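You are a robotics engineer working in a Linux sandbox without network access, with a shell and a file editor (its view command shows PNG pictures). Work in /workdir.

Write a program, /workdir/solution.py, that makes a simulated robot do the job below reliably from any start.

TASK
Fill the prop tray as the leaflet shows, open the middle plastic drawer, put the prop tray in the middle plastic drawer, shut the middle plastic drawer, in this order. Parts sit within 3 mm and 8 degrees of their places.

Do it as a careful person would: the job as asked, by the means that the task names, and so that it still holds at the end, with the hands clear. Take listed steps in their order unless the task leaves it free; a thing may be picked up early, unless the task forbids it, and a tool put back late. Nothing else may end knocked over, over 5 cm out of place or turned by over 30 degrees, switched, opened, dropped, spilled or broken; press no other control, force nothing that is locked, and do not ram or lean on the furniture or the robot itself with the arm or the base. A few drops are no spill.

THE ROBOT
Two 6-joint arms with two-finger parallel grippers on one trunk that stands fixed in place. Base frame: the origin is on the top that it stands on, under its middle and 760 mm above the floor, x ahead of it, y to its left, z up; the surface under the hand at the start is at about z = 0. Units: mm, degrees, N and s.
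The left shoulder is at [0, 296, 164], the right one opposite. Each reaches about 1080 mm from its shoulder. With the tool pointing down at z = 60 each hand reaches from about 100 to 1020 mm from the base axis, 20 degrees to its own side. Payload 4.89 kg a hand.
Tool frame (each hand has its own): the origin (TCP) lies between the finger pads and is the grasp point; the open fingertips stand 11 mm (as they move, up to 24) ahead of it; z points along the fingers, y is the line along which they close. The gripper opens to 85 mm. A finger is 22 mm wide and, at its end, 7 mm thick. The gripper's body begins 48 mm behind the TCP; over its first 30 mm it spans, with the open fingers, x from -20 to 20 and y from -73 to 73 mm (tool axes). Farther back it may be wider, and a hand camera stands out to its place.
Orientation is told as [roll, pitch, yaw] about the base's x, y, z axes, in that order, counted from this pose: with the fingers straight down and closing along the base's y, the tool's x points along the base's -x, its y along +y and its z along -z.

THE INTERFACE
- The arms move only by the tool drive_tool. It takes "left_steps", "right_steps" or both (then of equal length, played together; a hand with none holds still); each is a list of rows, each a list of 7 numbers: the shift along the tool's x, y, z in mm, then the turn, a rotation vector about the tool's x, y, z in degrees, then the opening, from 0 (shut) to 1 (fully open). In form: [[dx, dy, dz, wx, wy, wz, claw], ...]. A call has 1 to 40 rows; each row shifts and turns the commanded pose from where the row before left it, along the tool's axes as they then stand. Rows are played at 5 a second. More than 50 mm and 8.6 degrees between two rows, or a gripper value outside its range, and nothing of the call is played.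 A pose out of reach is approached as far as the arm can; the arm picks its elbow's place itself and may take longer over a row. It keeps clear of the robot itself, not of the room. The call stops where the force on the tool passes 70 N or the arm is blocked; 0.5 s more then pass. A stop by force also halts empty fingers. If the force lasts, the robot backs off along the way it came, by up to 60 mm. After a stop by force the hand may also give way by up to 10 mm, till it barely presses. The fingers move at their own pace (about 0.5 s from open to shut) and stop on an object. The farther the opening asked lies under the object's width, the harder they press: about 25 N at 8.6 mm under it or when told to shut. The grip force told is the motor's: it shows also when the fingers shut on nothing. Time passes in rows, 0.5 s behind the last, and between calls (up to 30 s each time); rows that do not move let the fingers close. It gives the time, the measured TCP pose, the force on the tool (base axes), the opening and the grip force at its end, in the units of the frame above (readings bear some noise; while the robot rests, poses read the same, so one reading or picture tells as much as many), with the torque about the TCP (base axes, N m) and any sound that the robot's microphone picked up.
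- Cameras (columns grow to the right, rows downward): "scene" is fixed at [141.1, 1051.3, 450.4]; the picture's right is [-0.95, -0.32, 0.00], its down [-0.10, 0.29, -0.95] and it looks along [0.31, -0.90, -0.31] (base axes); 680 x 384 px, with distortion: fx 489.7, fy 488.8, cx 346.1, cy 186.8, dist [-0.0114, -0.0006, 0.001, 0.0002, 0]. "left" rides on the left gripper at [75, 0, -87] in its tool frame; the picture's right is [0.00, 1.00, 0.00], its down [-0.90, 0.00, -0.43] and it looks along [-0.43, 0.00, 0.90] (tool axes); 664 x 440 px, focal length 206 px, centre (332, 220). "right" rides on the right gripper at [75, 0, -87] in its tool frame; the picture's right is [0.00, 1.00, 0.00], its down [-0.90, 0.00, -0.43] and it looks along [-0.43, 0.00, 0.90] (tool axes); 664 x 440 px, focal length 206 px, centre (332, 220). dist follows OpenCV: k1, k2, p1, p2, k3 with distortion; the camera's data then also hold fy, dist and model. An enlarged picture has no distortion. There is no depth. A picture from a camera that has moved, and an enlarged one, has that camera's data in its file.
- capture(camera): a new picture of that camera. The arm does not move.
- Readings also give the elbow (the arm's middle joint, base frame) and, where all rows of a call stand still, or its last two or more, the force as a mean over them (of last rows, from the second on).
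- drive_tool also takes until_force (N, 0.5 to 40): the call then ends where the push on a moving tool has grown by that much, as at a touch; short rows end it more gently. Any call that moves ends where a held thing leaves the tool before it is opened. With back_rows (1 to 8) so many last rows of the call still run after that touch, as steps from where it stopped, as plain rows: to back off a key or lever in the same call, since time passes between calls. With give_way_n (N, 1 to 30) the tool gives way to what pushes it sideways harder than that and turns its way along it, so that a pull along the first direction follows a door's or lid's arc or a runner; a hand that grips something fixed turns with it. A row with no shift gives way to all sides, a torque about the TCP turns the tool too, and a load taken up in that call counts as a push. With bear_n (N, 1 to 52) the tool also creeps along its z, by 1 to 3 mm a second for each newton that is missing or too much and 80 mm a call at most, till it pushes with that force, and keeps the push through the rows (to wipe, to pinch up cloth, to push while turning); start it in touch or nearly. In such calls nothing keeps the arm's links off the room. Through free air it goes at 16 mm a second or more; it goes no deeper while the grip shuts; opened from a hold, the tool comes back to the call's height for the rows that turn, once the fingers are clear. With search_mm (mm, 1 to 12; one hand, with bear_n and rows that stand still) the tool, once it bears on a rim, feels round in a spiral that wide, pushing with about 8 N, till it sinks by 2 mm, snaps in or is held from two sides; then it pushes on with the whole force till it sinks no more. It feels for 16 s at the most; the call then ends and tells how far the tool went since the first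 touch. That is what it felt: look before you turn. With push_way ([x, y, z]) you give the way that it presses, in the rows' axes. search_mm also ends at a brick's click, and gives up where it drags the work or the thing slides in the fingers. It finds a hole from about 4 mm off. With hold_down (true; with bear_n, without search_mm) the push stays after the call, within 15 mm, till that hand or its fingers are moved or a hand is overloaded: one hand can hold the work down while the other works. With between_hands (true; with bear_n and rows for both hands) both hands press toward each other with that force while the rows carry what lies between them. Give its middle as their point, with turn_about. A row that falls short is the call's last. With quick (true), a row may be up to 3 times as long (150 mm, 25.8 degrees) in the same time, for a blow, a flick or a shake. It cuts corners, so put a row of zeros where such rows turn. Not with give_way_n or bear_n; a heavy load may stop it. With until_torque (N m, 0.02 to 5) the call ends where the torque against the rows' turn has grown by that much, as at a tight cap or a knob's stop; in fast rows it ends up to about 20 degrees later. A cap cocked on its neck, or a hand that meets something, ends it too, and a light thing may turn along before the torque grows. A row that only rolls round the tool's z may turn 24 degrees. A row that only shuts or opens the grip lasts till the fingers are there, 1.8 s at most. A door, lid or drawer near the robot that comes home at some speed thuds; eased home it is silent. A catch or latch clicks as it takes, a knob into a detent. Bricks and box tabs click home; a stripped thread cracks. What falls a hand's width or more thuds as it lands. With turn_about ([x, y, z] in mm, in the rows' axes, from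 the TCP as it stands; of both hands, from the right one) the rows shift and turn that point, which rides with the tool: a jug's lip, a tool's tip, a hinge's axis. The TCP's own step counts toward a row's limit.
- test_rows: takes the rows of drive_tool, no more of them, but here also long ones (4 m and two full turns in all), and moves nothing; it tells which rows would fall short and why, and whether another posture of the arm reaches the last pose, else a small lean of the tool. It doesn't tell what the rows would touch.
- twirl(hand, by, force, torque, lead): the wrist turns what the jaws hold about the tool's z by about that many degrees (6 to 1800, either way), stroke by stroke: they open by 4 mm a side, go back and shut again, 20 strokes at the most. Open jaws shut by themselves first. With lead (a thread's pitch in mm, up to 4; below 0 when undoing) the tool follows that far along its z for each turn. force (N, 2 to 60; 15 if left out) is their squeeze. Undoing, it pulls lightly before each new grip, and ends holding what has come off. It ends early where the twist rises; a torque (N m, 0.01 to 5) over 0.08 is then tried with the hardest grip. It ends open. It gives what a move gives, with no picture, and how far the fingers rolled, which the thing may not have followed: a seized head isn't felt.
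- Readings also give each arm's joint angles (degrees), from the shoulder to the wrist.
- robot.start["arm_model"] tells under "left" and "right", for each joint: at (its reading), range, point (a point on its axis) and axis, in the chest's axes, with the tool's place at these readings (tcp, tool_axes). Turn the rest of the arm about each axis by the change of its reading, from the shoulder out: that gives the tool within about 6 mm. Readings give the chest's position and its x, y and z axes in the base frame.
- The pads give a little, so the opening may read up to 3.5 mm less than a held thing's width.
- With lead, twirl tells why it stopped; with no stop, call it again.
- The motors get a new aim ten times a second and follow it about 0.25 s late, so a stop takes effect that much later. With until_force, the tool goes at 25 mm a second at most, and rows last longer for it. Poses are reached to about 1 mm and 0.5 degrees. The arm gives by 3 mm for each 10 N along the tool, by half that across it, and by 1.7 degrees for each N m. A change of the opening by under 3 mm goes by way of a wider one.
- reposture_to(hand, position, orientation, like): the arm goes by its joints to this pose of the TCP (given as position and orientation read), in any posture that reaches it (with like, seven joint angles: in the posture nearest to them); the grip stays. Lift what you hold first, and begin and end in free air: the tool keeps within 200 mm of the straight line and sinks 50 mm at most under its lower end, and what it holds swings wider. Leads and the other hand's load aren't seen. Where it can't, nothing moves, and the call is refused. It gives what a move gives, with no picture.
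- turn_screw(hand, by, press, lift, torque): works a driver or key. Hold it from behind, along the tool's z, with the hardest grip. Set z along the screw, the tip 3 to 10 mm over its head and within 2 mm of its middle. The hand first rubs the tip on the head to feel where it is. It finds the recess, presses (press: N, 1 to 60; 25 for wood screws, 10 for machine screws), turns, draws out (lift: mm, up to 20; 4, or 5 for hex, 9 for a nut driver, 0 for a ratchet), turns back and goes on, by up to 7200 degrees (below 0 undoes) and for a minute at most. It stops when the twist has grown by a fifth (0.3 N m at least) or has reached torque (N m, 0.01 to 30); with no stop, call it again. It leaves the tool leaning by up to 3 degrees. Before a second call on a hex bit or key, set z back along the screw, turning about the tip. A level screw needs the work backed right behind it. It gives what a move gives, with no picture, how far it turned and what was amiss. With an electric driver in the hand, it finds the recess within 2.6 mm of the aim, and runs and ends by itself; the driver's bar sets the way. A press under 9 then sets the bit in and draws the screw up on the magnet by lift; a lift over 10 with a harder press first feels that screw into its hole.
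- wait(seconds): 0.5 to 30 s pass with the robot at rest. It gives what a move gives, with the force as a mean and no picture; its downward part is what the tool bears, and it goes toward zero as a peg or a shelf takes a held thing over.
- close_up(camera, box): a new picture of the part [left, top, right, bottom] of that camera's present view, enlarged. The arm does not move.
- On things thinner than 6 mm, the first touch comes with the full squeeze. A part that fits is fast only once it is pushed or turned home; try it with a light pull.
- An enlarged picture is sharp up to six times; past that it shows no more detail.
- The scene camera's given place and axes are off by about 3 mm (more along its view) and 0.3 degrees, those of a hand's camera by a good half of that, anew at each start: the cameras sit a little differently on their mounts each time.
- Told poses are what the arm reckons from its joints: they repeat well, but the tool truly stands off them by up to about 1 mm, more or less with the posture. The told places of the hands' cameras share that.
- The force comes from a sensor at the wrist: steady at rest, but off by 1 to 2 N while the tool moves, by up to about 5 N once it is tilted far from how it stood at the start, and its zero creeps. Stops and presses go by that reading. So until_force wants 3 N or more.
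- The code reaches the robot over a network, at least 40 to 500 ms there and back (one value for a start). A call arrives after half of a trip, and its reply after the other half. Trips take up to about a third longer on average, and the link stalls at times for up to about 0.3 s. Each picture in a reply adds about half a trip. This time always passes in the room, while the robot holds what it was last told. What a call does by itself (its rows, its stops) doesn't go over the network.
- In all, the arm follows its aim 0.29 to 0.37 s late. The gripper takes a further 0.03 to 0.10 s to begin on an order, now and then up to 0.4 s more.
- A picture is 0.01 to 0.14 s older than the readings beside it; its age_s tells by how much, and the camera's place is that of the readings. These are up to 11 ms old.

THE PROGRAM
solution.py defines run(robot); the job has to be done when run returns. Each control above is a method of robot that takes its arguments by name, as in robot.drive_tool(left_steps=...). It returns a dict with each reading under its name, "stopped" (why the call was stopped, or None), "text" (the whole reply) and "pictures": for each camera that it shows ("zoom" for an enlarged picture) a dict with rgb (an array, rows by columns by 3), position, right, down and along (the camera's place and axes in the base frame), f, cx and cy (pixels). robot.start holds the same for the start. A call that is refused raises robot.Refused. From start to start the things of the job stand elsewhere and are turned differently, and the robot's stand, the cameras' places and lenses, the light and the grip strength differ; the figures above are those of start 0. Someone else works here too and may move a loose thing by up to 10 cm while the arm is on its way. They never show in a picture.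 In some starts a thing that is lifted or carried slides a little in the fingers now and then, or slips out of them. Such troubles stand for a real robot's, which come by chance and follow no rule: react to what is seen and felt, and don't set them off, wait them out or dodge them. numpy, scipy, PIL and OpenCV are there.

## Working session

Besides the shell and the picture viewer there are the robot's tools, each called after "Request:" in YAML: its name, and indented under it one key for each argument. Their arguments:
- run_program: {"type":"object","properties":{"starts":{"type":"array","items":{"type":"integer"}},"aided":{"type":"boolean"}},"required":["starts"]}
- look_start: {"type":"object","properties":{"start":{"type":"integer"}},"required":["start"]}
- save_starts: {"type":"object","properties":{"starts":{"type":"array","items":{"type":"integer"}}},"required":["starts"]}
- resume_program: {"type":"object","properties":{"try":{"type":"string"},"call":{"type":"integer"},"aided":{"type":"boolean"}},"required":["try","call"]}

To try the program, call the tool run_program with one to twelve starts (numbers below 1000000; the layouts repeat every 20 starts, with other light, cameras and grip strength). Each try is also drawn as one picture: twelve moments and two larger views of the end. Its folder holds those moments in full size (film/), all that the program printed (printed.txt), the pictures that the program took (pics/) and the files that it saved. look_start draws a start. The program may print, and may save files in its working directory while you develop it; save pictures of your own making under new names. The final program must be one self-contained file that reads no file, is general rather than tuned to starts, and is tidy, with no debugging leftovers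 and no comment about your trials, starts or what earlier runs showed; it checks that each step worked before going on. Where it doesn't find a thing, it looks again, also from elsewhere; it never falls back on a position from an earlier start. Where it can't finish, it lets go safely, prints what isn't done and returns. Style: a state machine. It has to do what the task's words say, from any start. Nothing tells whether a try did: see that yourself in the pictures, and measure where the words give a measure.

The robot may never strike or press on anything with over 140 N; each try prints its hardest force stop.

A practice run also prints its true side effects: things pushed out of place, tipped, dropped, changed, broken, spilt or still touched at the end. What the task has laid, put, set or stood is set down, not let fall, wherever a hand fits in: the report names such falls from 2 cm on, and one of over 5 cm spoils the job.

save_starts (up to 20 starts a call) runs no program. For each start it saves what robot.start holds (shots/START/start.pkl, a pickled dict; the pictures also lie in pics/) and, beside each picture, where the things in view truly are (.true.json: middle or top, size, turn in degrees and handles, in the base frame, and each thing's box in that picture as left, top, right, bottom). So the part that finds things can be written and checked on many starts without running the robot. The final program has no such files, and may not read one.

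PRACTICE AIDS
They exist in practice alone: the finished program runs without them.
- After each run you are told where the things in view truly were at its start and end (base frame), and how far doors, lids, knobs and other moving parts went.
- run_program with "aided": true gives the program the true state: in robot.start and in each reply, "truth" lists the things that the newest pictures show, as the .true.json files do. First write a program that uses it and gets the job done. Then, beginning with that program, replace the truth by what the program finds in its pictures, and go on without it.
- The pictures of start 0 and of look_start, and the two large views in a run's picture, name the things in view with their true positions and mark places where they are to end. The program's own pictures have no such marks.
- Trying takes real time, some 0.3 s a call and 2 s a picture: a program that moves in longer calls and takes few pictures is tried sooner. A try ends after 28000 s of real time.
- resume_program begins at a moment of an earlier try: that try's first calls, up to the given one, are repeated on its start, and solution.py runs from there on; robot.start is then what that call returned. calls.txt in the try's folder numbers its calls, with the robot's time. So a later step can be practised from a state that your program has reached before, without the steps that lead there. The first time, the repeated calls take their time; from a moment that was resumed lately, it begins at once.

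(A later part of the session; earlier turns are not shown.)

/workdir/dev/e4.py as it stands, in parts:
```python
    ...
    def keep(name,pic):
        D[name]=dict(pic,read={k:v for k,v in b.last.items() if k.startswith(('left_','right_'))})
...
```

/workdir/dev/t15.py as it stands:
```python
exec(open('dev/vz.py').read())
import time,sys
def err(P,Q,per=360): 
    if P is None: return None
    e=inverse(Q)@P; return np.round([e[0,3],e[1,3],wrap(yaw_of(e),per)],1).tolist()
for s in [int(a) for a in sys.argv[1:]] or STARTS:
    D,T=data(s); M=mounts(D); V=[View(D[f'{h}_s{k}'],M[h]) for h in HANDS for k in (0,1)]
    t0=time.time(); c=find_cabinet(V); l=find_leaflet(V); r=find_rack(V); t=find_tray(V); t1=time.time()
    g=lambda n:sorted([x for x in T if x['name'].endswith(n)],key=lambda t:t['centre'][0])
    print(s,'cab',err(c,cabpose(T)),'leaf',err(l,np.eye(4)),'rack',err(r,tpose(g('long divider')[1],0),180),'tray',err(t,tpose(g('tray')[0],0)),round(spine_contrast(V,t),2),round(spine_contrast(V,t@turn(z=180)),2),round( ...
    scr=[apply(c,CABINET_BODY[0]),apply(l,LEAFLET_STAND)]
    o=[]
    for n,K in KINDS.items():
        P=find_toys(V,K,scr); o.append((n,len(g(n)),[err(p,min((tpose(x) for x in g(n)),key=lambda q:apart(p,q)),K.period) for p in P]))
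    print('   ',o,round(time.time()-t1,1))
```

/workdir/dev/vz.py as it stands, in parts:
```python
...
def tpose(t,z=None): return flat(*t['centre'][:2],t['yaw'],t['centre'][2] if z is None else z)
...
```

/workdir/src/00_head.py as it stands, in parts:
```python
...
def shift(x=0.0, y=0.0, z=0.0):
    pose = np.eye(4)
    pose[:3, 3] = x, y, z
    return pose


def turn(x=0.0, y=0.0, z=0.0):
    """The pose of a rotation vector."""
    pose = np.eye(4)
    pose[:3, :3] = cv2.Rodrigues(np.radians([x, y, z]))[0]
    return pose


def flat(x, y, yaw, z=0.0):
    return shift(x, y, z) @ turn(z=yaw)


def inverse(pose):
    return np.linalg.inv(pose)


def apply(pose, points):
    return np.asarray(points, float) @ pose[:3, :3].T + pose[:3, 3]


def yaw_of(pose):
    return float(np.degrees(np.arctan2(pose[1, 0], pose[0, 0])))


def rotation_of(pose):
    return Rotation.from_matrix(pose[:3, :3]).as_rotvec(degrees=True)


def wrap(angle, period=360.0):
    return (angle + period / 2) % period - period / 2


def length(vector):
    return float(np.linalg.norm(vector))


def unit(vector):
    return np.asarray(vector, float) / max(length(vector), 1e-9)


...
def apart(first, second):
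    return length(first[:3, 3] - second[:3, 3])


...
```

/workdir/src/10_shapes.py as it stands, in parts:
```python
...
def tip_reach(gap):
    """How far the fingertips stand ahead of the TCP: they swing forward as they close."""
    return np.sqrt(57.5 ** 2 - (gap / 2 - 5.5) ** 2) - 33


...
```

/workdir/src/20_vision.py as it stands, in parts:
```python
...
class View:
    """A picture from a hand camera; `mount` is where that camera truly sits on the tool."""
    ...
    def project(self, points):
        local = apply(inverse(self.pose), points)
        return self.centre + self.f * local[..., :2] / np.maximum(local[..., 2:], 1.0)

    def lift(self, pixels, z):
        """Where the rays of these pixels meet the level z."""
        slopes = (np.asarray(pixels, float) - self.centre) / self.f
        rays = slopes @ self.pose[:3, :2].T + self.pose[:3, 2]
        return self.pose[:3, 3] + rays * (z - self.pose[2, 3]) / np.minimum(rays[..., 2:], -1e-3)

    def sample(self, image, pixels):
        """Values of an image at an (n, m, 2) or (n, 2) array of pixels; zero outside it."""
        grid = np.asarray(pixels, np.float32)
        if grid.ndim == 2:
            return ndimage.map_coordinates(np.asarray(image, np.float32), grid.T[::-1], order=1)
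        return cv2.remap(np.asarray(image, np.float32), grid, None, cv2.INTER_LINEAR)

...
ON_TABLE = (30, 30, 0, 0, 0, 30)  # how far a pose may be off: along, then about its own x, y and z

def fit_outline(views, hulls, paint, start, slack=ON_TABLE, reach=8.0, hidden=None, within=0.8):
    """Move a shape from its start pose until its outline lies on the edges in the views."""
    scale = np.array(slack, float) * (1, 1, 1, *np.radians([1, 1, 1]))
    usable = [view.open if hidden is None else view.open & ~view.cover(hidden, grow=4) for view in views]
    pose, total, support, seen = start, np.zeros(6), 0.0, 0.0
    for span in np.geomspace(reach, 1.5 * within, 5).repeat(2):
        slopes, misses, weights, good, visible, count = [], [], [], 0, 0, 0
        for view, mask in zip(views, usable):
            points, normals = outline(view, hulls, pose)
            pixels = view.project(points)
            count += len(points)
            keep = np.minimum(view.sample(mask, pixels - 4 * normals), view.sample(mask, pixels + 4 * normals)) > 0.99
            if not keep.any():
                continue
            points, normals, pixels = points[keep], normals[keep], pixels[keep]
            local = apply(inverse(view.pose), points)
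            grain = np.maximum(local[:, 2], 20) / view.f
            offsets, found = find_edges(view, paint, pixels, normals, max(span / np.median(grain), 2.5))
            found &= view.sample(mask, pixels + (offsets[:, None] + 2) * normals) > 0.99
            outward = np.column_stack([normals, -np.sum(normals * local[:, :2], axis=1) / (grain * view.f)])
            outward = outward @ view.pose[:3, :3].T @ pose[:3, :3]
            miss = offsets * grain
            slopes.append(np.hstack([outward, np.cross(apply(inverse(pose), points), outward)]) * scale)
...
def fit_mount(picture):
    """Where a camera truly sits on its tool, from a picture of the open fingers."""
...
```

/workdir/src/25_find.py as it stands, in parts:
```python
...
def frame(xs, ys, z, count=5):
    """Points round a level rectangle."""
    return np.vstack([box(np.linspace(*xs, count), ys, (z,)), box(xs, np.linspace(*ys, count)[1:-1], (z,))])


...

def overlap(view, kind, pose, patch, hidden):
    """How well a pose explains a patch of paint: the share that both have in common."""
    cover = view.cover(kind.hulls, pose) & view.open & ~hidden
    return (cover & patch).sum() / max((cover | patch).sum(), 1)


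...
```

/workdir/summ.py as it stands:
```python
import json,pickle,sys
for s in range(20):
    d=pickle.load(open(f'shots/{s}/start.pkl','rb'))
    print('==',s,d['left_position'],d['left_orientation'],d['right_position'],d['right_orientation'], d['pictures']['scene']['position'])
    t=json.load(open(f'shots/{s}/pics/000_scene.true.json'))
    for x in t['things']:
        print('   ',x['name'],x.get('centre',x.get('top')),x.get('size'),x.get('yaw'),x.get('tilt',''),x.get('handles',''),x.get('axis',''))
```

```bash
cd /workdir && cat > src/30_arm.py <<'E'
# ---------------------------------------------------------------- the arms and what they keep clear of

def cross(a, b):
    return np.array([a[1] * b[2] - a[2] * b[1], a[2] * b[0] - a[0] * b[2], a[0] * b[1] - a[1] * b[0]])


def balls(points, radius):
    """Rows of x, y, z and radius."""
    return np.column_stack([points, np.broadcast_to(radius, len(points))])


def moved(pose, spheres):
    return balls(apply(pose, spheres[:, :3]), spheres[:, 3])


def hand_balls(gap):
    """The gripper with its camera, in the tool's frame."""
    half, tip, knuckle = gap / 2, tip_reach(gap), -68 - gap / 4
    finger = [(7, half + 3.5, tip - 4, 4), (4, half + 6.5, tip - 13, 7), (4, half + 6.5, tip - 27, 7),
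              (8, half + 8, tip - 47, 12), (6, half + 22, tip - 50, 10),
              (5, half / 2 + 41, (tip - 50 + knuckle) / 2, 11), (3, 54 + gap / 12, knuckle, 13)]
    body = [(0, -18, -78, 27), (0, 18, -78, 27), (0, 0, -118, 41), (0, 0, -150, 41), (0, 0, -182, 42),
            (0, 0, -214, 42), (82, 0, -101, 24), (52, 0, -116, 14), (-42, 0, -96, 20), (-42, 0, -116, 20)]
    return np.array([(a * x, b * y, z, r) for x, y, z, r in finger for a in (-1, 1) for b in (-1, 1)] + body)


class Arm:
    """One arm, worked out as a right arm (the left one is its mirror image)."""

    def __init__(self, model, chest):
        points = np.array(model["point"]) + chest
        across = np.array(model["axis"][1])
        self.base = points[0]
        self.mirror = np.array([1.0, -np.sign(self.base[1]), 1.0])
        sideways = (points - self.base) @ across
        planar = points - np.outer(sideways, across)
        self.shoulder_side, self.elbow_side, self.wrist_side = np.abs(sideways[[1, 3, 5]])
        self.upper, self.fore = length(planar[3] - planar[1]), length(planar[4] - planar[3])
        to_tcp = np.array(model["tcp"]) + chest - points[5]
        self.wrist, self.tool = abs(to_tcp @ model["axis"][5]), abs(to_tcp @ model["axis"][6])
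        self.limits = np.delete(np.array(model["range"], float), 2, axis=0) + (5, -5)
        self.limits[2], self.limits[4] = (18, 152), (25, 140)  # clear of stretching out and of folding up

    def posture(self, pose):
        """The arm as balls when its tool is at this pose, or None if it cannot be."""
        x, z = pose[:3, 0] * self.mirror, pose[:3, 2] * self.mirror
        hub = (pose[:3, 3] - self.base) * self.mirror - self.tool * z
        radius = np.hypot(hub[0], hub[1])
        if radius < self.wrist_side + 60:
            return None
        pan = np.arctan2(hub[1], hub[0]) - np.arcsin(self.wrist_side / radius)
        out, side = np.array([np.cos(pan), np.sin(pan), 0.0]), np.array([-np.sin(pan), np.cos(pan), 0.0])
        link = unit(cross(z, side))
        wrist = hub - self.wrist * link
        r, h = wrist @ out, wrist[2]
        cosine = (r * r + h * h - self.upper ** 2 - self.fore ** 2) / (2 * self.upper * self.fore)
        if abs(cosine) > 1:
            return None
        bend = np.arccos(cosine)
        lean = np.arctan2(r, h) - np.arctan2(self.fore * np.sin(bend), self.upper + self.fore * cosine)
        joints = np.degrees([pan, lean, bend, lean + bend + np.arctan2(link[2], link @ out),
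                             np.arccos(z @ side), np.arctan2(cross(link, -x) @ z, link @ -x)])
        if np.any(joints < self.limits[:, 0]) or np.any(joints > self.limits[:, 1]):
            return None
        elbow = self.upper * (np.sin(lean) * out + np.cos(lean) * UP)
        knee = r * out + h * UP + self.elbow_side * side
        chain = np.vstack([
            balls([hub, hub - 22 * z, (hub + wrist) / 2, wrist - 20 * link, (wrist + knee) / 2, knee - 20 * side], 50),
            balls(np.linspace(knee, elbow + self.elbow_side * side, 8), (46, 46, 46, 46, 46, 46, 52, 70)),
            balls(np.linspace(elbow, 0 * UP, 6) + self.shoulder_side * side, (78, 58, 58, 58, 58, 78)),
            balls([0 * UP, -100 * UP], 78)])
        return balls(chain[:, :3] * self.mirror + self.base, chain[:, 3])


def spacing(first, second):
    """The least room between two sets of balls."""
    return (np.linalg.norm(first[:, None, :3] - second[:, :3], axis=2) - first[:, 3:] - second[:, 3]).min()


class Solid:
    """A convex obstacle."""
    FACETS = np.array([unit(v) for v in itertools.product(range(-2, 3), repeat=3) if 2 in np.abs(v)])

    def __init__(self, points, pose=np.eye(4)):
        self.normals = np.vstack([self.FACETS, ConvexHull(points).equations[:, :3]]) @ pose[:3, :3].T
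        self.offsets = (apply(pose, points) @ self.normals.T).max(axis=0)

    def spacing(self, spheres):
        return ((spheres[:, :3] @ self.normals.T - self.offsets).max(axis=1) - spheres[:, 3]).min()


CAMERA_POSTS = {"post": box((50, 225), (-780, -600), (0, 530)),  # they stand by the robot's trunk
                "boom": box((-200, 100), (-45, 45), (0, 150))}
CLUTTER_TOP = 68.0  # nothing loose on the table is higher
NO_LOAD = np.zeros((0, 4))


def lean_and_twist(pose):
    """A tool's pose as a turn about the upright, followed by a lean (a rotation vector)."""
    axis = cross(-UP, pose[:3, 2])
    lean = unit(axis) * np.degrees(np.arctan2(length(axis), -pose[2, 2]))
    return lean, yaw_of(turn(*-lean) @ pose @ DOWN)


def straight(start, goal, step=30.0, angle=7.0):
    """Poses from start (left out) to goal."""
    spin = rotation_of(inverse(start) @ goal)
    count = int(max(np.ceil(apart(start, goal) / step), np.ceil(length(spin) / angle), 1))
    return [shift(*(goal - start)[:3, 3] * t) @ start @ turn(*spin * t) for t in np.arange(1, count + 1) / count]


def swing(start, goal, centre, long_way):
    """Poses that lead round a centre from start (left out) to goal, easing in and out."""
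    ends = []
    for pose in (start, goal):
        x, y, _ = pose[:3, 3] - centre
        lean, twist = lean_and_twist(pose)
        ends.append(np.array([np.hypot(x, y), np.arctan2(y, x), pose[2, 3], twist, *lean]))
    change = ends[1] - ends[0]
    change[3] = wrap(change[3]) - long_way * np.copysign(360, wrap(change[3]))
    far = length(change[:3] * (1, max(ends[0][0], ends[1][0]), 1))
    count = int(max(far / 40, (abs(change[3]) + length(change[4:])) / 8)) + 2
    paces = np.minimum(1, np.minimum(np.arange(count) + 1, count - np.arange(count)) / 2)
    poses = []
    for t in np.cumsum(paces) / paces.sum():
        radius, bearing, z, twist, *lean = ends[0] + t * change
        poses.append(shift(centre[0] + radius * np.cos(bearing), centre[1] + radius * np.sin(bearing), z)
                     @ turn(*lean) @ turn(z=twist) @ DOWN)
    return poses


class Room:
    """Tells where one hand may be, with its fingers as they stand and what it holds, and finds it a way."""

    def __init__(self, arm, other_arm, solids, gap=FULL_GAP, load=NO_LOAD):
        self.arm, self.other_arm, self.solids = arm, other_arm, list(solids)
        self.hand = np.vstack([hand_balls(gap), load])

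    def lowest(self, pose):
        return (self.hand[:, :3] @ pose[2, :3] - self.hand[:, 3]).min() + pose[2, 3]

    def raised(self, pose, floor):
        return shift(z=max(0.0, floor - self.lowest(pose))) @ pose

    def clearance(self, pose):
        """The least room round hand and arm; the arm is asked for more, since it is known less well."""
        arm = self.arm.posture(pose)
        if arm is None:
            return -np.inf
        body = np.vstack([moved(pose, self.hand), arm + (0, 0, 0, 5)])
        return min(spacing(body, self.other_arm) - 20, spacing(body[:-16], arm[-8:]), (arm[:6, 2] - 55 - CLUTTER_TOP).min(),
                   *(solid.spacing(body) for solid in self.solids))

    def allows(self, poses, margin=8.0, floor=-np.inf):
        return all(self.lowest(pose) >= floor and self.clearance(pose) >= margin for pose in poses)

    def route(self, start, goal, floor=CLUTTER_TOP):
        """Poses that lead up, over and down from start to goal, as low as there is room; None if there are none."""
        margin = min(12.0, self.clearance(start) - 1, self.clearance(goal) - 1)
        if self.clearance(goal) < 0:
            return None
        margin = max(margin, -10.0)
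        twists = [lean_and_twist(pose)[1] for pose in (start, goal)]
        detours = [[]] + [[flat(x, np.copysign(y, self.arm.base[1]), twist) @ DOWN for twist in twists]
                          for x, y in ((360, 170), (420, 0))]
        for stops, extra in itertools.product(detours, (6, 60, 140, 240, 330)):
            corners = [self.raised(pose, floor + extra) for pose in (start, *stops, goal)]
            path, descent = straight(start, corners[0]), straight(corners[-1], goal)
            if not self.allows(path + descent, margin):
                continue
            for a, b in zip(corners, corners[1:]):
                legs = (swing(a, b, self.arm.base, long_way) for long_way in (False, True))
                leg = next((leg for leg in legs if self.allows(leg, margin, floor)), None)
                if leg is None:
                    break
                path += leg
            else:
                return path + descent
        return None


E
cat > src/40_rig.py <<'E'
# ---------------------------------------------------------------- driving the robot

class Rig:
    """The robot, with its latest readings."""

    def __init__(self, robot):
        self.robot, self.reading = robot, robot.start
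        self.arms = {hand: Arm(robot.start["arm_model"][hand], robot.start["chest position"]) for hand in HANDS}
        self.mount = dict.fromkeys(HANDS, MOUNT)
        self.opening = dict.fromkeys(HANDS, FULL_GAP)

    def pose(self, hand):
        pose = shift(*self.reading[hand + "_position"])
        pose[:3, :3] = Rotation.from_euler("xyz", self.reading[hand + "_orientation"], degrees=True).as_matrix()
        return pose @ DOWN

    def gap(self, hand):
        return float(np.clip(self.reading[hand + "_finger_gap"], 0, FULL_GAP))

    def force(self, hand):
        return np.array(self.reading[hand + "_contact_force"])

    def follow(self, hand, poses, **options):
        """Play a path.  Returns why it was stopped, or None."""
        steps = [inverse(a) @ b for a, b in zip([self.pose(hand)] + poses, poses)]
        rows = [[*map(float, step[:3, 3]), *map(float, rotation_of(step)), self.opening[hand] / FULL_GAP]
                for step in steps]
        for first in range(0, len(rows), 40):
            self.reading = self.robot.drive_tool(**{hand + "_steps": rows[first:first + 40]}, **options)
            if self.reading["stopped"]:
                break
        return self.reading["stopped"]

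    def move(self, hand, goal, step=15.0, **options):
        return self.follow(hand, straight(self.pose(hand), goal, step, min(step, 7.0)), **options)

    def rest(self, hand, rows=2):
        self.follow(hand, [self.pose(hand)] * rows)

    def grip(self, hand, gap):
        self.opening[hand] = float(np.clip(gap, 0, FULL_GAP))
        self.rest(hand)

    def look(self, hand, points=None):
        """A view from a hand's camera, enlarged to the given points if there are any."""
        if points is not None:
            local = apply(inverse(self.pose(hand) @ MOUNT), points)
            pixels = np.clip(LENS_CENTRE + LENS_F * local[:, :2] / np.maximum(local[:, 2:], 1), 0, 2 * LENS_CENTRE)
            share = max(((np.ptp(pixels, axis=0) / 2 + 6) / LENS_CENTRE).max(), 1 / 5)
            if share < 0.9:
                half = LENS_CENTRE * share
                middle = np.clip((pixels.min(axis=0) + pixels.max(axis=0)) / 2, half, 2 * LENS_CENTRE - half)
                part = [int(round(v)) for v in (*(middle - half), *(middle + half))]
                return self._view(hand, self.robot.close_up(camera=hand, box=part)["pictures"]["zoom"])
        return self._view(hand, self.robot.capture(camera=hand)["pictures"][hand])

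    def calibrate(self, hand):
        """Learn where the camera sits; the fingers have to be open.  Returns how well they were made out."""
        fit = fit_mount(self.robot.close_up(camera=hand, box=FINGER_BOX)["pictures"]["zoom"])
        if fit.support > 0.35:
            self.mount[hand] = fit.pose
        return fit.support

    def _view(self, hand, picture):
        return View(picture, self.mount[hand], self.gap(hand))


E
python3 -c "
import pickle;d=pickle.load(open('shots/0/start.pkl','rb'));print(list(d.keys()))"; python3 summ.py | head -5; cat runs/004_start8/log.txt | tail -22 | cut -c1-330
```

```text
['stopped', 'text', 'time_s', 'left_position', 'left_orientation', 'left_contact_force', 'left_wrist_torque', 'left_finger_gap', 'left_grasp_force', 'left_joint angles', 'left_elbow', 'right_position', 'right_orientation', 'right_contact_force', 'right_wrist_torque', 'right_finger_gap', 'right_grasp_force', 'right_joint angles', 'right_elbow', 'chest position', 'chest axes', 'pictures', 'arm_model']
== 0 [560.0, 30.7, 371.2] [0.0, 0.0, 0.0] [472.0, -396.1, 333.2] [-0.1, 0.0, 0.0] [ 141.1 1051.3  450.4]
    prop tray [292.0, 22.0, 28.0] [212.0, 176.0, 56.0] 170.0 0 [[269.0, 26.0, 45.0]] 
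    long divider [484.0, 82.0, 22.0] [123.0, 3.0, 20.0] -101.0 0  
    long divider [528.0, 73.0, 22.0] [123.0, 3.0, 20.0] -101.0 0  
    short divider [573.0, 64.0, 22.0] [77.0, 3.0, 20.0] -101.0 0  
{'stopped': None, 'text': 'every row is in reach', 'every row is in reach': '', 'pictures': {}}
14.3 right [ 400 -520  350] [400.1, -519.8, 349.8] [0.2, -0.2, -0.1] F [0.6, 0.5, 0.1] T [-0.08, 0.11, -0.01] gap 85.0 0.1 J [-38.8, -22.6, 0.0, 107.4, 84.9, 89.7, -38.7] None
16.9 left [ 569. -128.  303.] [568.5, -127.4, 303.9] [0.3, -44.9, -61.6] F [-0.5, 1.6, -2.9] T [-0.42, -0.21, -0.03] gap 85.0 0.0 J [29.7, 18.1, 0.0, 95.6, 154.1, 68.4, -23.7] None
20.0 left [ 631.4 -242.4  183. ] [631.2, -243.6, 182.7] [70.0, -0.4, -151.3] F [-1.0, 2.4, -5.0] T [-0.69, -0.39, 0.0] gap 85.0 0.1 J [33.3, 48.8, 0.0, 85.0, 201.3, 63.7, -99.9] None
21.2 left [ 631.4 -242.4  143. ] [631.8, -242.7, 142.7] [70.0, 0.0, -151.7] F [-0.9, 2.0, -3.9] T [-0.57, -0.33, 0.01] gap 85.0 0.0 J [33.1, 52.6, 0.0, 84.8, 205.0, 63.2, -100.5] None
24.1 right [ 480 -470  200] [436.6, -488.6, 286.0] [4.4, -16.5, 14.2] F [0.6, -0.6, 1.3] T [0.05, 0.12, 0.02] gap 85.0 0.1 J [-42.1, -26.1, 0.0, 121.7, 101.2, 73.9, -56.1] stopped in row 5 (right hand): the arm was blocked (forearm on something outside); the commanded pose is now the measured one
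25.4 left [ 641. -260.  195.] [640.1, -260.0, 195.4] [70.0, -0.1, -151.3] F [-1.1, 1.9, -4.1] T [-0.57, -0.36, 0.03] gap 38.5 0.0 J [34.1, 49.5, 0.0, 80.9, 198.1, 64.5, -99.9] None
27.7 left [ 658.3 -291.7  187. ] [658.3, -291.4, 186.9] [70.0, -0.1, -151.2] F [-0.7, 2.1, -4.1] T [-0.59, -0.32, -0.02] gap 38.5 0.0 J [35.4, 54.2, 0.0, 72.8, 195.0, 65.8, -99.3] None
29.4 left [ 658.3 -291.7  187. ] [658.3, -291.3, 189.4] [70.9, 0.0, -151.7] F [-0.7, 2.5, -1.0] T [-1.02, -0.56, 0.04] gap 10.5 41.9 J [35.2, 54.4, 0.0, 72.7, 195.9, 65.1, -99.2] None
32.8 left [ 633.3 -245.9  187. ] [633.9, -247.5, 189.5] [70.7, 0.1, -151.6] F [1.2, -1.4, 2.0] T [-1.21, -0.51, 0.04] gap 10.5 41.2 J [33.4, 49.0, 0.0, 83.9, 201.2, 63.5, -100.2] None
[{'name': 'middle plastic drawer', 'centre': [723.0, -409.0, 136.0], 'handles': [[640.0, -260.0, 183.0]], 'moves': 'slides', 'axis': [-0.48, 0.87, 0.0], 'now': 50.5, 'shut_open': [0.0, 210.0]}, {'name': 'middle plastic drawer inside', 'top': [699.0, -367.0, 122.0], 'size': [216.0, 184.0], 'yaw': -151.0}]
35.8 left [ 608.4 -200.2  187. ] [607.8, -201.1, 189.2] [70.1, 0.2, -151.6] F [2.2, -2.6, 4.2] T [-1.29, -0.54, 0.04] gap 10.5 42.4 J [31.1, 43.7, 0.0, 94.5, 205.4, 61.5, -101.5] None
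[{'name': 'middle plastic drawer', 'centre': [697.0, -362.0, 136.0], 'handles': [[615.0, -214.0, 183.0]], 'moves': 'slides', 'axis': [-0.48, 0.87, 0.0], 'now': 102.3, 'shut_open': [0.0, 210.0]}, {'name': 'middle plastic drawer inside', 'top': [674.0, -321.0, 122.0], 'size': [216.0, 184.0], 'yaw': -151.0}]
38.6 left [ 583.4 -154.4  187. ] [582.1, -153.5, 188.3] [69.9, 0.0, -151.6] F [0.3, -1.6, 3.7] T [-1.08, -0.52, -0.31] gap 10.5 41.8 J [28.1, 39.0, 0.0, 104.4, 209.7, 58.8, -102.8] None
[{'name': 'middle plastic drawer', 'centre': [671.0, -315.0, 136.0], 'handles': [[589.0, -166.0, 181.0]], 'moves': 'slides', 'axis': [-0.48, 0.88, -0.01], 'now': 153.9, 'shut_open': [0.0, 210.0]}, {'name': 'middle plastic drawer inside', 'top': [648.0, -273.0, 122.0], 'size': [216.0, 184.0], 'yaw': -151.0}]
41.4 left [ 558.4 -108.6  187. ] [558.2, -109.2, 187.4] [69.8, 0.0, -151.6] F [-0.1, -0.8, 2.3] T [-1.02, -0.56, -0.23] gap 10.5 41.7 J [24.9, 34.9, 0.0, 113.1, 213.4, 55.9, -104.4] None
[{'name': 'middle plastic drawer', 'centre': [647.0, -271.0, 135.0], 'handles': [[565.0, -122.0, 180.0]], 'moves': 'slides', 'axis': [-0.48, 0.88, -0.01], 'now': 202.0, 'shut_open': [0.0, 210.0]}, {'name': 'middle plastic drawer inside', 'top': [624.0, -229.0, 121.0], 'size': [216.0, 184.0], 'yaw': -151.0}]
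43.6 left [552.7 -98.1 187. ] [553.0, -98.3, 185.9] [69.6, 0.0, -151.3] F [0.5, -1.6, 1.2] T [-1.04, -0.66, -0.22] gap 10.5 41.9 J [24.2, 34.0, 0.0, 115.1, 214.2, 55.6, -104.8] None
45.3 left [553.  -98.3 185.9] [553.9, -97.2, 183.4] [69.2, 0.2, -150.7] F [-0.7, 2.0, -4.2] T [-0.58, -0.35, -0.02] gap 42.3 0.0 J [24.3, 34.0, 0.0, 115.3, 214.0, 56.3, -104.8] None
46.3 left [523.9 -45.3 207. ] [524.3, -45.4, 207.0] [69.6, -0.2, -151.1] F [-0.3, 1.6, -4.7] T [-0.62, -0.37, -0.03] gap 42.3 0.1 J [19.3, 26.4, 0.0, 124.7, 214.6, 51.2, -107.1] None
49.6 left [523.9 -45.3 333. ] [522.5, -45.2, 332.6] [-0.2, -30.0, -61.4] F [-0.5, 1.0, -2.0] T [-0.24, -0.15, -0.03] gap 42.3 0.1 J [27.1, 6.9, 0.0, 95.8, 128.2, 73.5, -30.6] None
51.5 left [ 641. -260.  353.] [614.5, -214.4, 348.5] [0.4, -6.7, -61.5] F [-0.5, 0.7, -0.5] T [-0.13, -0.08, 0.0] gap 85.0 0.1 J [39.0, 58.3, 0.0, 2.5, 67.2, 87.8, -22.3] NoneTraceback (most recent call last):
  File "/workdir/summ.py", line 7, in <module>
    print('   ',x['name'],x.get('centre',x.get('top')),x.get('size'),x.get('yaw'),x.get('tilt',''),x.get('handles',''),x.get('axis',''))
    ~~~~~^^^^^^^^^^^^^^^^^^^^^^^^^^^^^^^^^^^^^^^^^^^^^^^^^^^^^^^^^^^^^^^^^^^^^^^^^^^^^^^^^^^^^^^^^^^^^^^^^^^^^^^^^^^^^^^^^^^^^^^^^^^^^^^
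BrokenPipeError: [Errno 32] Broken pipe
```

```bash
cd /workdir && python3 - <<'E'
s=open('src/30_arm.py').read()
a=s.index("        body = np.vstack([moved(pose, self.hand)"); b=s.index("    def allows")
s=s[:a]+'''        hand = moved(pose, self.hand)
        body = np.vstack([hand, arm + (0, 0, 0, 5)])
        return min(spacing(body, self.other_arm) - 20, spacing(hand, arm[6:]), spacing(arm[:6], arm[14:]),
                   (arm[:6, 2] - arm[:6, 3]).min() - CLUTTER_TOP, *(solid.spacing(body) for solid in self.solids))

'''+s[b:]
open('src/30_arm.py','w').write(s)

s=open('src/20_vision.py').read()
s=s.replace('''reach=8.0, hidden=None, within=0.8):
    """Move a shape from its start pose until its outline lies on the edges in the views."""''','''reach=8.0, hidden=(), within=0.8, above=-np.inf):
    """Move a shape from its start pose until its outline lies on the edges in the views.

    Left out are the parts that the `hidden` hulls cover and those lower than `above` in the shape's frame.
    """''')
s=s.replace("usable = [view.open if hidden is None else view.open & ~view.cover(hidden, grow=4) for view in views]","usable = [view.open & ~view.cover(hidden, grow=2) for view in views]")
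s=s.replace("""            if not keep.any():
                continue
            points, normals, pixels""","""            keep &= apply(inverse(pose), points)[:, 2] > above
            if not keep.any():
                continue
            points, normals, pixels""")
open('src/20_vision.py','w').write(s)

s=open('src/25_find.py').read()
a=s.index("def overlap")
s=s[:a]+'''def fit_toy(views, kind, start, slack=ON_TABLE, reach=8.0, hidden=()):
    """Fit a toy's outline, all but its foot, which is lost in shadow."""
    if kind is POD:
        slack = (*slack[:5], 0)
    return fit_outline(views, kind.hulls, kind.paint, start, slack, reach, hidden, 1.2, 4 - kind.size[2] / 2)


def overlap(view, kind, pose, patch, hidden):
    """How well a pose explains a patch of paint, from 0 to 1; the blurred edge does not count."""
    cover = view.cover(kind.hulls, pose) & view.open & ~hidden
    core, halo = ndimage.binary_erosion(cover, iterations=2), ndimage.binary_dilation(cover)
    return (core & patch).sum() / max(core.sum(), 1) * (halo & patch).sum() / patch.sum()


def find_toys(views, kind, screens):
    """The poses of the toys of a kind that lie on the table; `screens` are hulls that hide or mimic them."""
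    found, height = [], kind.size[2] / 2
    for view in views:
        hidden = view.cover(screens, grow=1)
        paint = ndimage.binary_fill_holes(ndimage.binary_closing(view.paint(kind.paint))) & view.open & ~hidden
        _, labels, stats, _ = cv2.connectedComponentsWithStats(paint.astype(np.uint8))
        for label in np.flatnonzero(stats[1:, cv2.CC_STAT_AREA] >= 20) + 1:
            patch = labels == label
            spots = view.lift(np.argwhere(patch)[:, ::-1], height + kind.points[:, 2].mean())[:, :2]
            middle, area = spots.mean(axis=0), cv2.contourArea(cv2.convexHull(spots.astype(np.float32)))
            if not 0.25 < area / (kind.size[0] * kind.size[1]) < 2.5 or length(middle) > 1100:
                continue
            axis = np.linalg.eigh(np.cov(spots.T))[1][:, 1]
            for extra in {360: (0, 180), 180: (0, 60, 120), 1: (0,)}[kind.period]:
                start = flat(*middle, np.degrees(np.arctan2(axis[1], axis[0])) + extra, height)
                fit = fit_toy([view], kind, start, reach=14, hidden=screens)
                merit = fit.support * overlap(view, kind, fit.pose, patch, hidden)
                if merit > 0.5:
                    steepness = (view.pose[2, 3] - height) / apart(view.pose, fit.pose)
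                    found.append((merit * steepness * min(fit.seen, 0.5), fit.pose))
    poses = []
    for _, pose in sorted(found, key=lambda item: -item[0]):
        if all(apart(pose, other) > 35 for other in poses):
            poses.append(pose)
    return poses


def top_face(kind):
    return (kind.points[kind.points[:, 2] > 0],)


def fit_divider(views, kind, start, slack=(3, 3, 0, 0, 0, 2), reach=4.0, hidden=()):
    """Fit the bright top face of a divider that stands on edge."""
    lines = apply(start, box(np.linspace(-0.4, 0.4, 15) * kind.size[0], np.arange(-24, 25) * reach / 12, (10,)))
    profile = sum(np.median(view.sample(view.blueness, view.project(lines.reshape(15, -1, 3))), axis=0) for view in views)
    ridge = -ndimage.gaussian_filter1d(profile, 15 / reach, order=2)[12:-12]
    start = start @ shift(y=(ridge.argmax() - 12) * reach / 12)
    return fit_outline(views, top_face(kind), "ridge", start, slack, reach, hidden, 0.6)


def find_dividers(view, rack):
    """The kinds and poses of the dividers that stand in the rack."""
    found = []
    for y in (-45, 0, 45):
        for kind in (LONG, SHORT):
            fit = fit_divider([view], kind, rack @ shift(0, y, 22), reach=6)
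            if fit.support > 0.8 and fit.seen > 0.7:
                found.append((kind, fit.pose))
                break
    return found


'''
open('src/25_find.py','w').write(s)
s=open('dev/t15.py').read()
s=s.replace("    o=[]\n","""    scr+=[apply(c,box((-8,60),(a*78,a*160),(0,30))) for a in (-1,1)]
    for k in ('left_rack0','left_rack1'):
        v=View(D[k],M['left']); print('   ',[(K.name,err(p,min((tpose(x) for x in g('divider')),key=lambda q:apart(p,q)),180)) for K,p in find_dividers(v,r)],[round(fit_divider([v],K,r@shift(0,y,22),reach=6).support,2) for y in (-45,0,45) for K in (LONG,SHORT)])
    o=[]
""")
open('dev/t15.py','w').write(s)
E
python3 dev/t15.py
```

```text
2 cab [3.0, -4.3, 0.2] leaf [500.3, 412.9, 3.4] rack [0.9, -1.3, -0.3] tray [1.3, -0.4, 0.4] 0.63 0.01 1.4
    [('short divider', [1.3, -0.2, -0.3]), ('long divider', [0.7, -0.6, -0.2]), ('long divider', [1.6, -0.3, -0.2])] [0.63, 0.98, 0.99, 0.96, 0.99, 0.97]
    [('short divider', [1.2, -0.2, -0.3]), ('long divider', [0.6, -0.6, -0.2]), ('long divider', [1.4, -0.4, -0.2])] [0.7, 0.99, 1.0, 0.96, 0.99, 0.96]
    [('carrot', 2, [[1.3, 0.2, 0.9], [4.4, 0.5, -0.5], [194.2, 376.6, 39.1]]), ('eggplant', 2, [[0.7, -0.5, -0.8], [2.4, -0.5, 0.2]]), ('lemon', 2, [[0.1, -0.8, -0.1], [-0.5, 2.4, 5.4]]), ('pod', 1, [[-0.1, 0.4, 0.2], [672.7, 286.4, 0.1]]), ('pepper', 1, [[0.2, 1.7, 4.7]]), ('bar', 1, [[0.5, -0.0, -0.8]])] 1.8
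4 cab [-0.7, 1.8, -0.3] leaf [615.1, 399.8, 3.8] rack [-0.5, -0.7, -0.4] tray [1.2, -0.1, 0.3] 0.52 0.01 1.2
    [('short divider', [-0.5, -0.2, -0.5]), ('long divider', [0.2, -0.1, -0.5]), ('long divider', [-0.2, 0.0, -0.4])] [0.62, 0.98, 0.99, 0.97, 0.99, 0.96]
    [('short divider', [-0.3, -0.4, -0.5]), ('long divider', [0.3, -0.2, -0.5]), ('long divider', [-0.1, -0.1, -0.4])] [0.64, 0.97, 0.99, 0.96, 0.98, 0.97]
    [('carrot', 2, [[2.0, 2.2, -3.6], [7.9, -0.9, 1.8]]), ('eggplant', 2, [[0.2, -0.6, 2.0], [-1.9, 2.5, -0.4]]), ('lemon', 2, [[-1.6, 1.4, -3.2], [2.7, -2.9, -18.5]]), ('pod', 2, [[-0.6, -0.2, 0.4], [1.4, -1.4, 0.1]]), ('pepper', 1, [[-1.9, 2.9, -4.7]]), ('bar', 1, [[1.8, -1.5, 0.4]])] 2.0
9 cab [-1.1, 0.4, -0.9] leaf [632.2, 347.2, -7.7] rack [0.5, -1.0, 0.1] tray [-0.8, -0.6, 0.2] 0.2 0.01 1.3
    [('short divider', [0.5, 0.7, 0.2]), ('long divider', [0.2, 0.7, 0.3]), ('long divider', [0.1, 0.8, 0.3])] [0.61, 0.98, 0.98, 0.96, 0.98, 0.96]
    [('short divider', [0.7, 0.2, 0.2]), ('long divider', [0.6, 0.3, 0.2]), ('long divider', [0.4, 0.4, 0.3])] [0.64, 0.97, 0.98, 0.96, 0.98, 0.96]
    [('carrot', 2, [[0.2, -0.1, 0.3], [1.1, 0.2, -1.8]]), ('eggplant', 2, [[-0.1, -0.2, -0.2], [-0.4, -1.3, -0.6]]), ('lemon', 2, [[0.6, -0.5, -4.9], [0.0, 1.5, -3.6]]), ('pod', 2, [[0.2, -0.6, 0.5], [0.9, -0.1, -0.2], [264.7, 248.7, 0.2]]), ('pepper', 1, [[-3.8, 1.9, -169.4]]), ('bar', 1, [[-2.7, 1.2, 0.2]])] 2.0
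11 cab [-1.3, 0.1, -0.5] leaf [552.0, 398.2, -1.4] rack [0.3, -0.7, 0.1] tray [-0.1, -0.7, -0.3] 0.67 0.02 1.3
    [('short divider', [0.1, -0.3, 0.1]), ('long divider', [0.6, 0.1, 0.1]), ('long divider', [0.2, 0.3, 0.1])] [0.66, 0.99, 0.98, 0.97, 0.98, 0.98]
    [('short divider', [0.2, -0.4, 0.1]), ('long divider', [0.8, 0.1, 0.1]), ('long divider', [0.0, 0.3, 0.1])] [0.65, 0.97, 0.93, 0.96, 0.98, 0.97]
    [('carrot', 2, [[0.0, -0.7, -0.0], [2.2, -1.2, 0.4]]), ('eggplant', 2, [[0.7, -0.8, 2.6], [-1.0, 0.2, 0.0]]), ('lemon', 2, [[-0.6, -1.2, 6.2], [1.2, 2.5, 6.1]]), ('pod', 2, [[0.7, -1.3, -0.3], [0.5, -1.0, 0.2]]), ('pepper', 1, [[1.7, -0.5, 2.9]]), ('bar', 1, [[-2.2, 1.7, 0.3]])] 1.9
12 cab [-0.6, -0.5, -0.2] leaf [583.3, 334.9, -15.7] rack [1.0, 0.1, 0.4] tray [0.4, 0.3, -0.1] 0.47 0.02 1.3
    [('short divider', [0.4, 0.7, 0.3]), ('long divider', [0.0, 0.8, 0.3]), ('long divider', [0.7, 0.9, 0.4])] [0.62, 0.99, 0.98, 0.96, 0.98, 0.96]
    [('short divider', [0.4, 0.6, 0.3]), ('long divider', [0.1, 0.8, 0.3]), ('long divider', [0.9, 0.9, 0.4])] [0.62, 0.97, 0.98, 0.96, 0.98, 0.97]
    [('carrot', 2, [[0.5, -0.3, -3.0], [0.1, -2.5, -0.5]]), ('eggplant', 2, [[-0.9, -0.3, -1.1], [3.7, 0.1, -0.8]]), ('lemon', 2, [[1.9, -1.7, -7.5], [0.4, -2.5, -6.3]]), ('pod', 2, [[0.7, -0.7, -0.4], [0.6, -1.4, -0.1]]), ('pepper', 1, [[3.2, -0.1, 4.2]]), ('bar', 1, [])] 1.5
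17 cab [0.2, 3.2, -1.2] leaf [621.7, 432.6, -12.0] rack [0.3, -0.7, -0.1] tray [-0.1, -0.4, 0.2] 0.62 0.02 1.2
    [('short divider', [0.5, -1.1, -0.1]), ('long divider', [-0.7, -0.9, -0.0]), ('long divider', [0.5, -0.8, -0.1])] [0.65, 0.97, 0.98, 0.97, 0.98, 0.96]
    [('short divider', [-0.8, -1.0, -0.1]), ('long divider', [0.1, -0.7, -0.1]), ('long divider', [0.2, -0.6, -0.1])] [0.67, 0.96, 0.98, 0.97, 0.98, 0.97]
    [('carrot', 2, [[-0.6, 0.2, 1.2], [-1.8, -3.4, 3.1]]), ('eggplant', 2, [[-0.1, -1.1, 0.9], [-0.8, 1.5, 0.2]]), ('lemon', 2, [[-1.8, -0.3, 3.9], [3.9, -2.0, -15.1]]), ('pod', 2, [[0.1, -0.9, -0.4], [-2.4, 0.5, -0.3]]), ('pepper', 1, [[0.1, -1.4, 5.8]]), ('bar', 1, [[-0.1, 3.0, -0.1]])] 1.9
```

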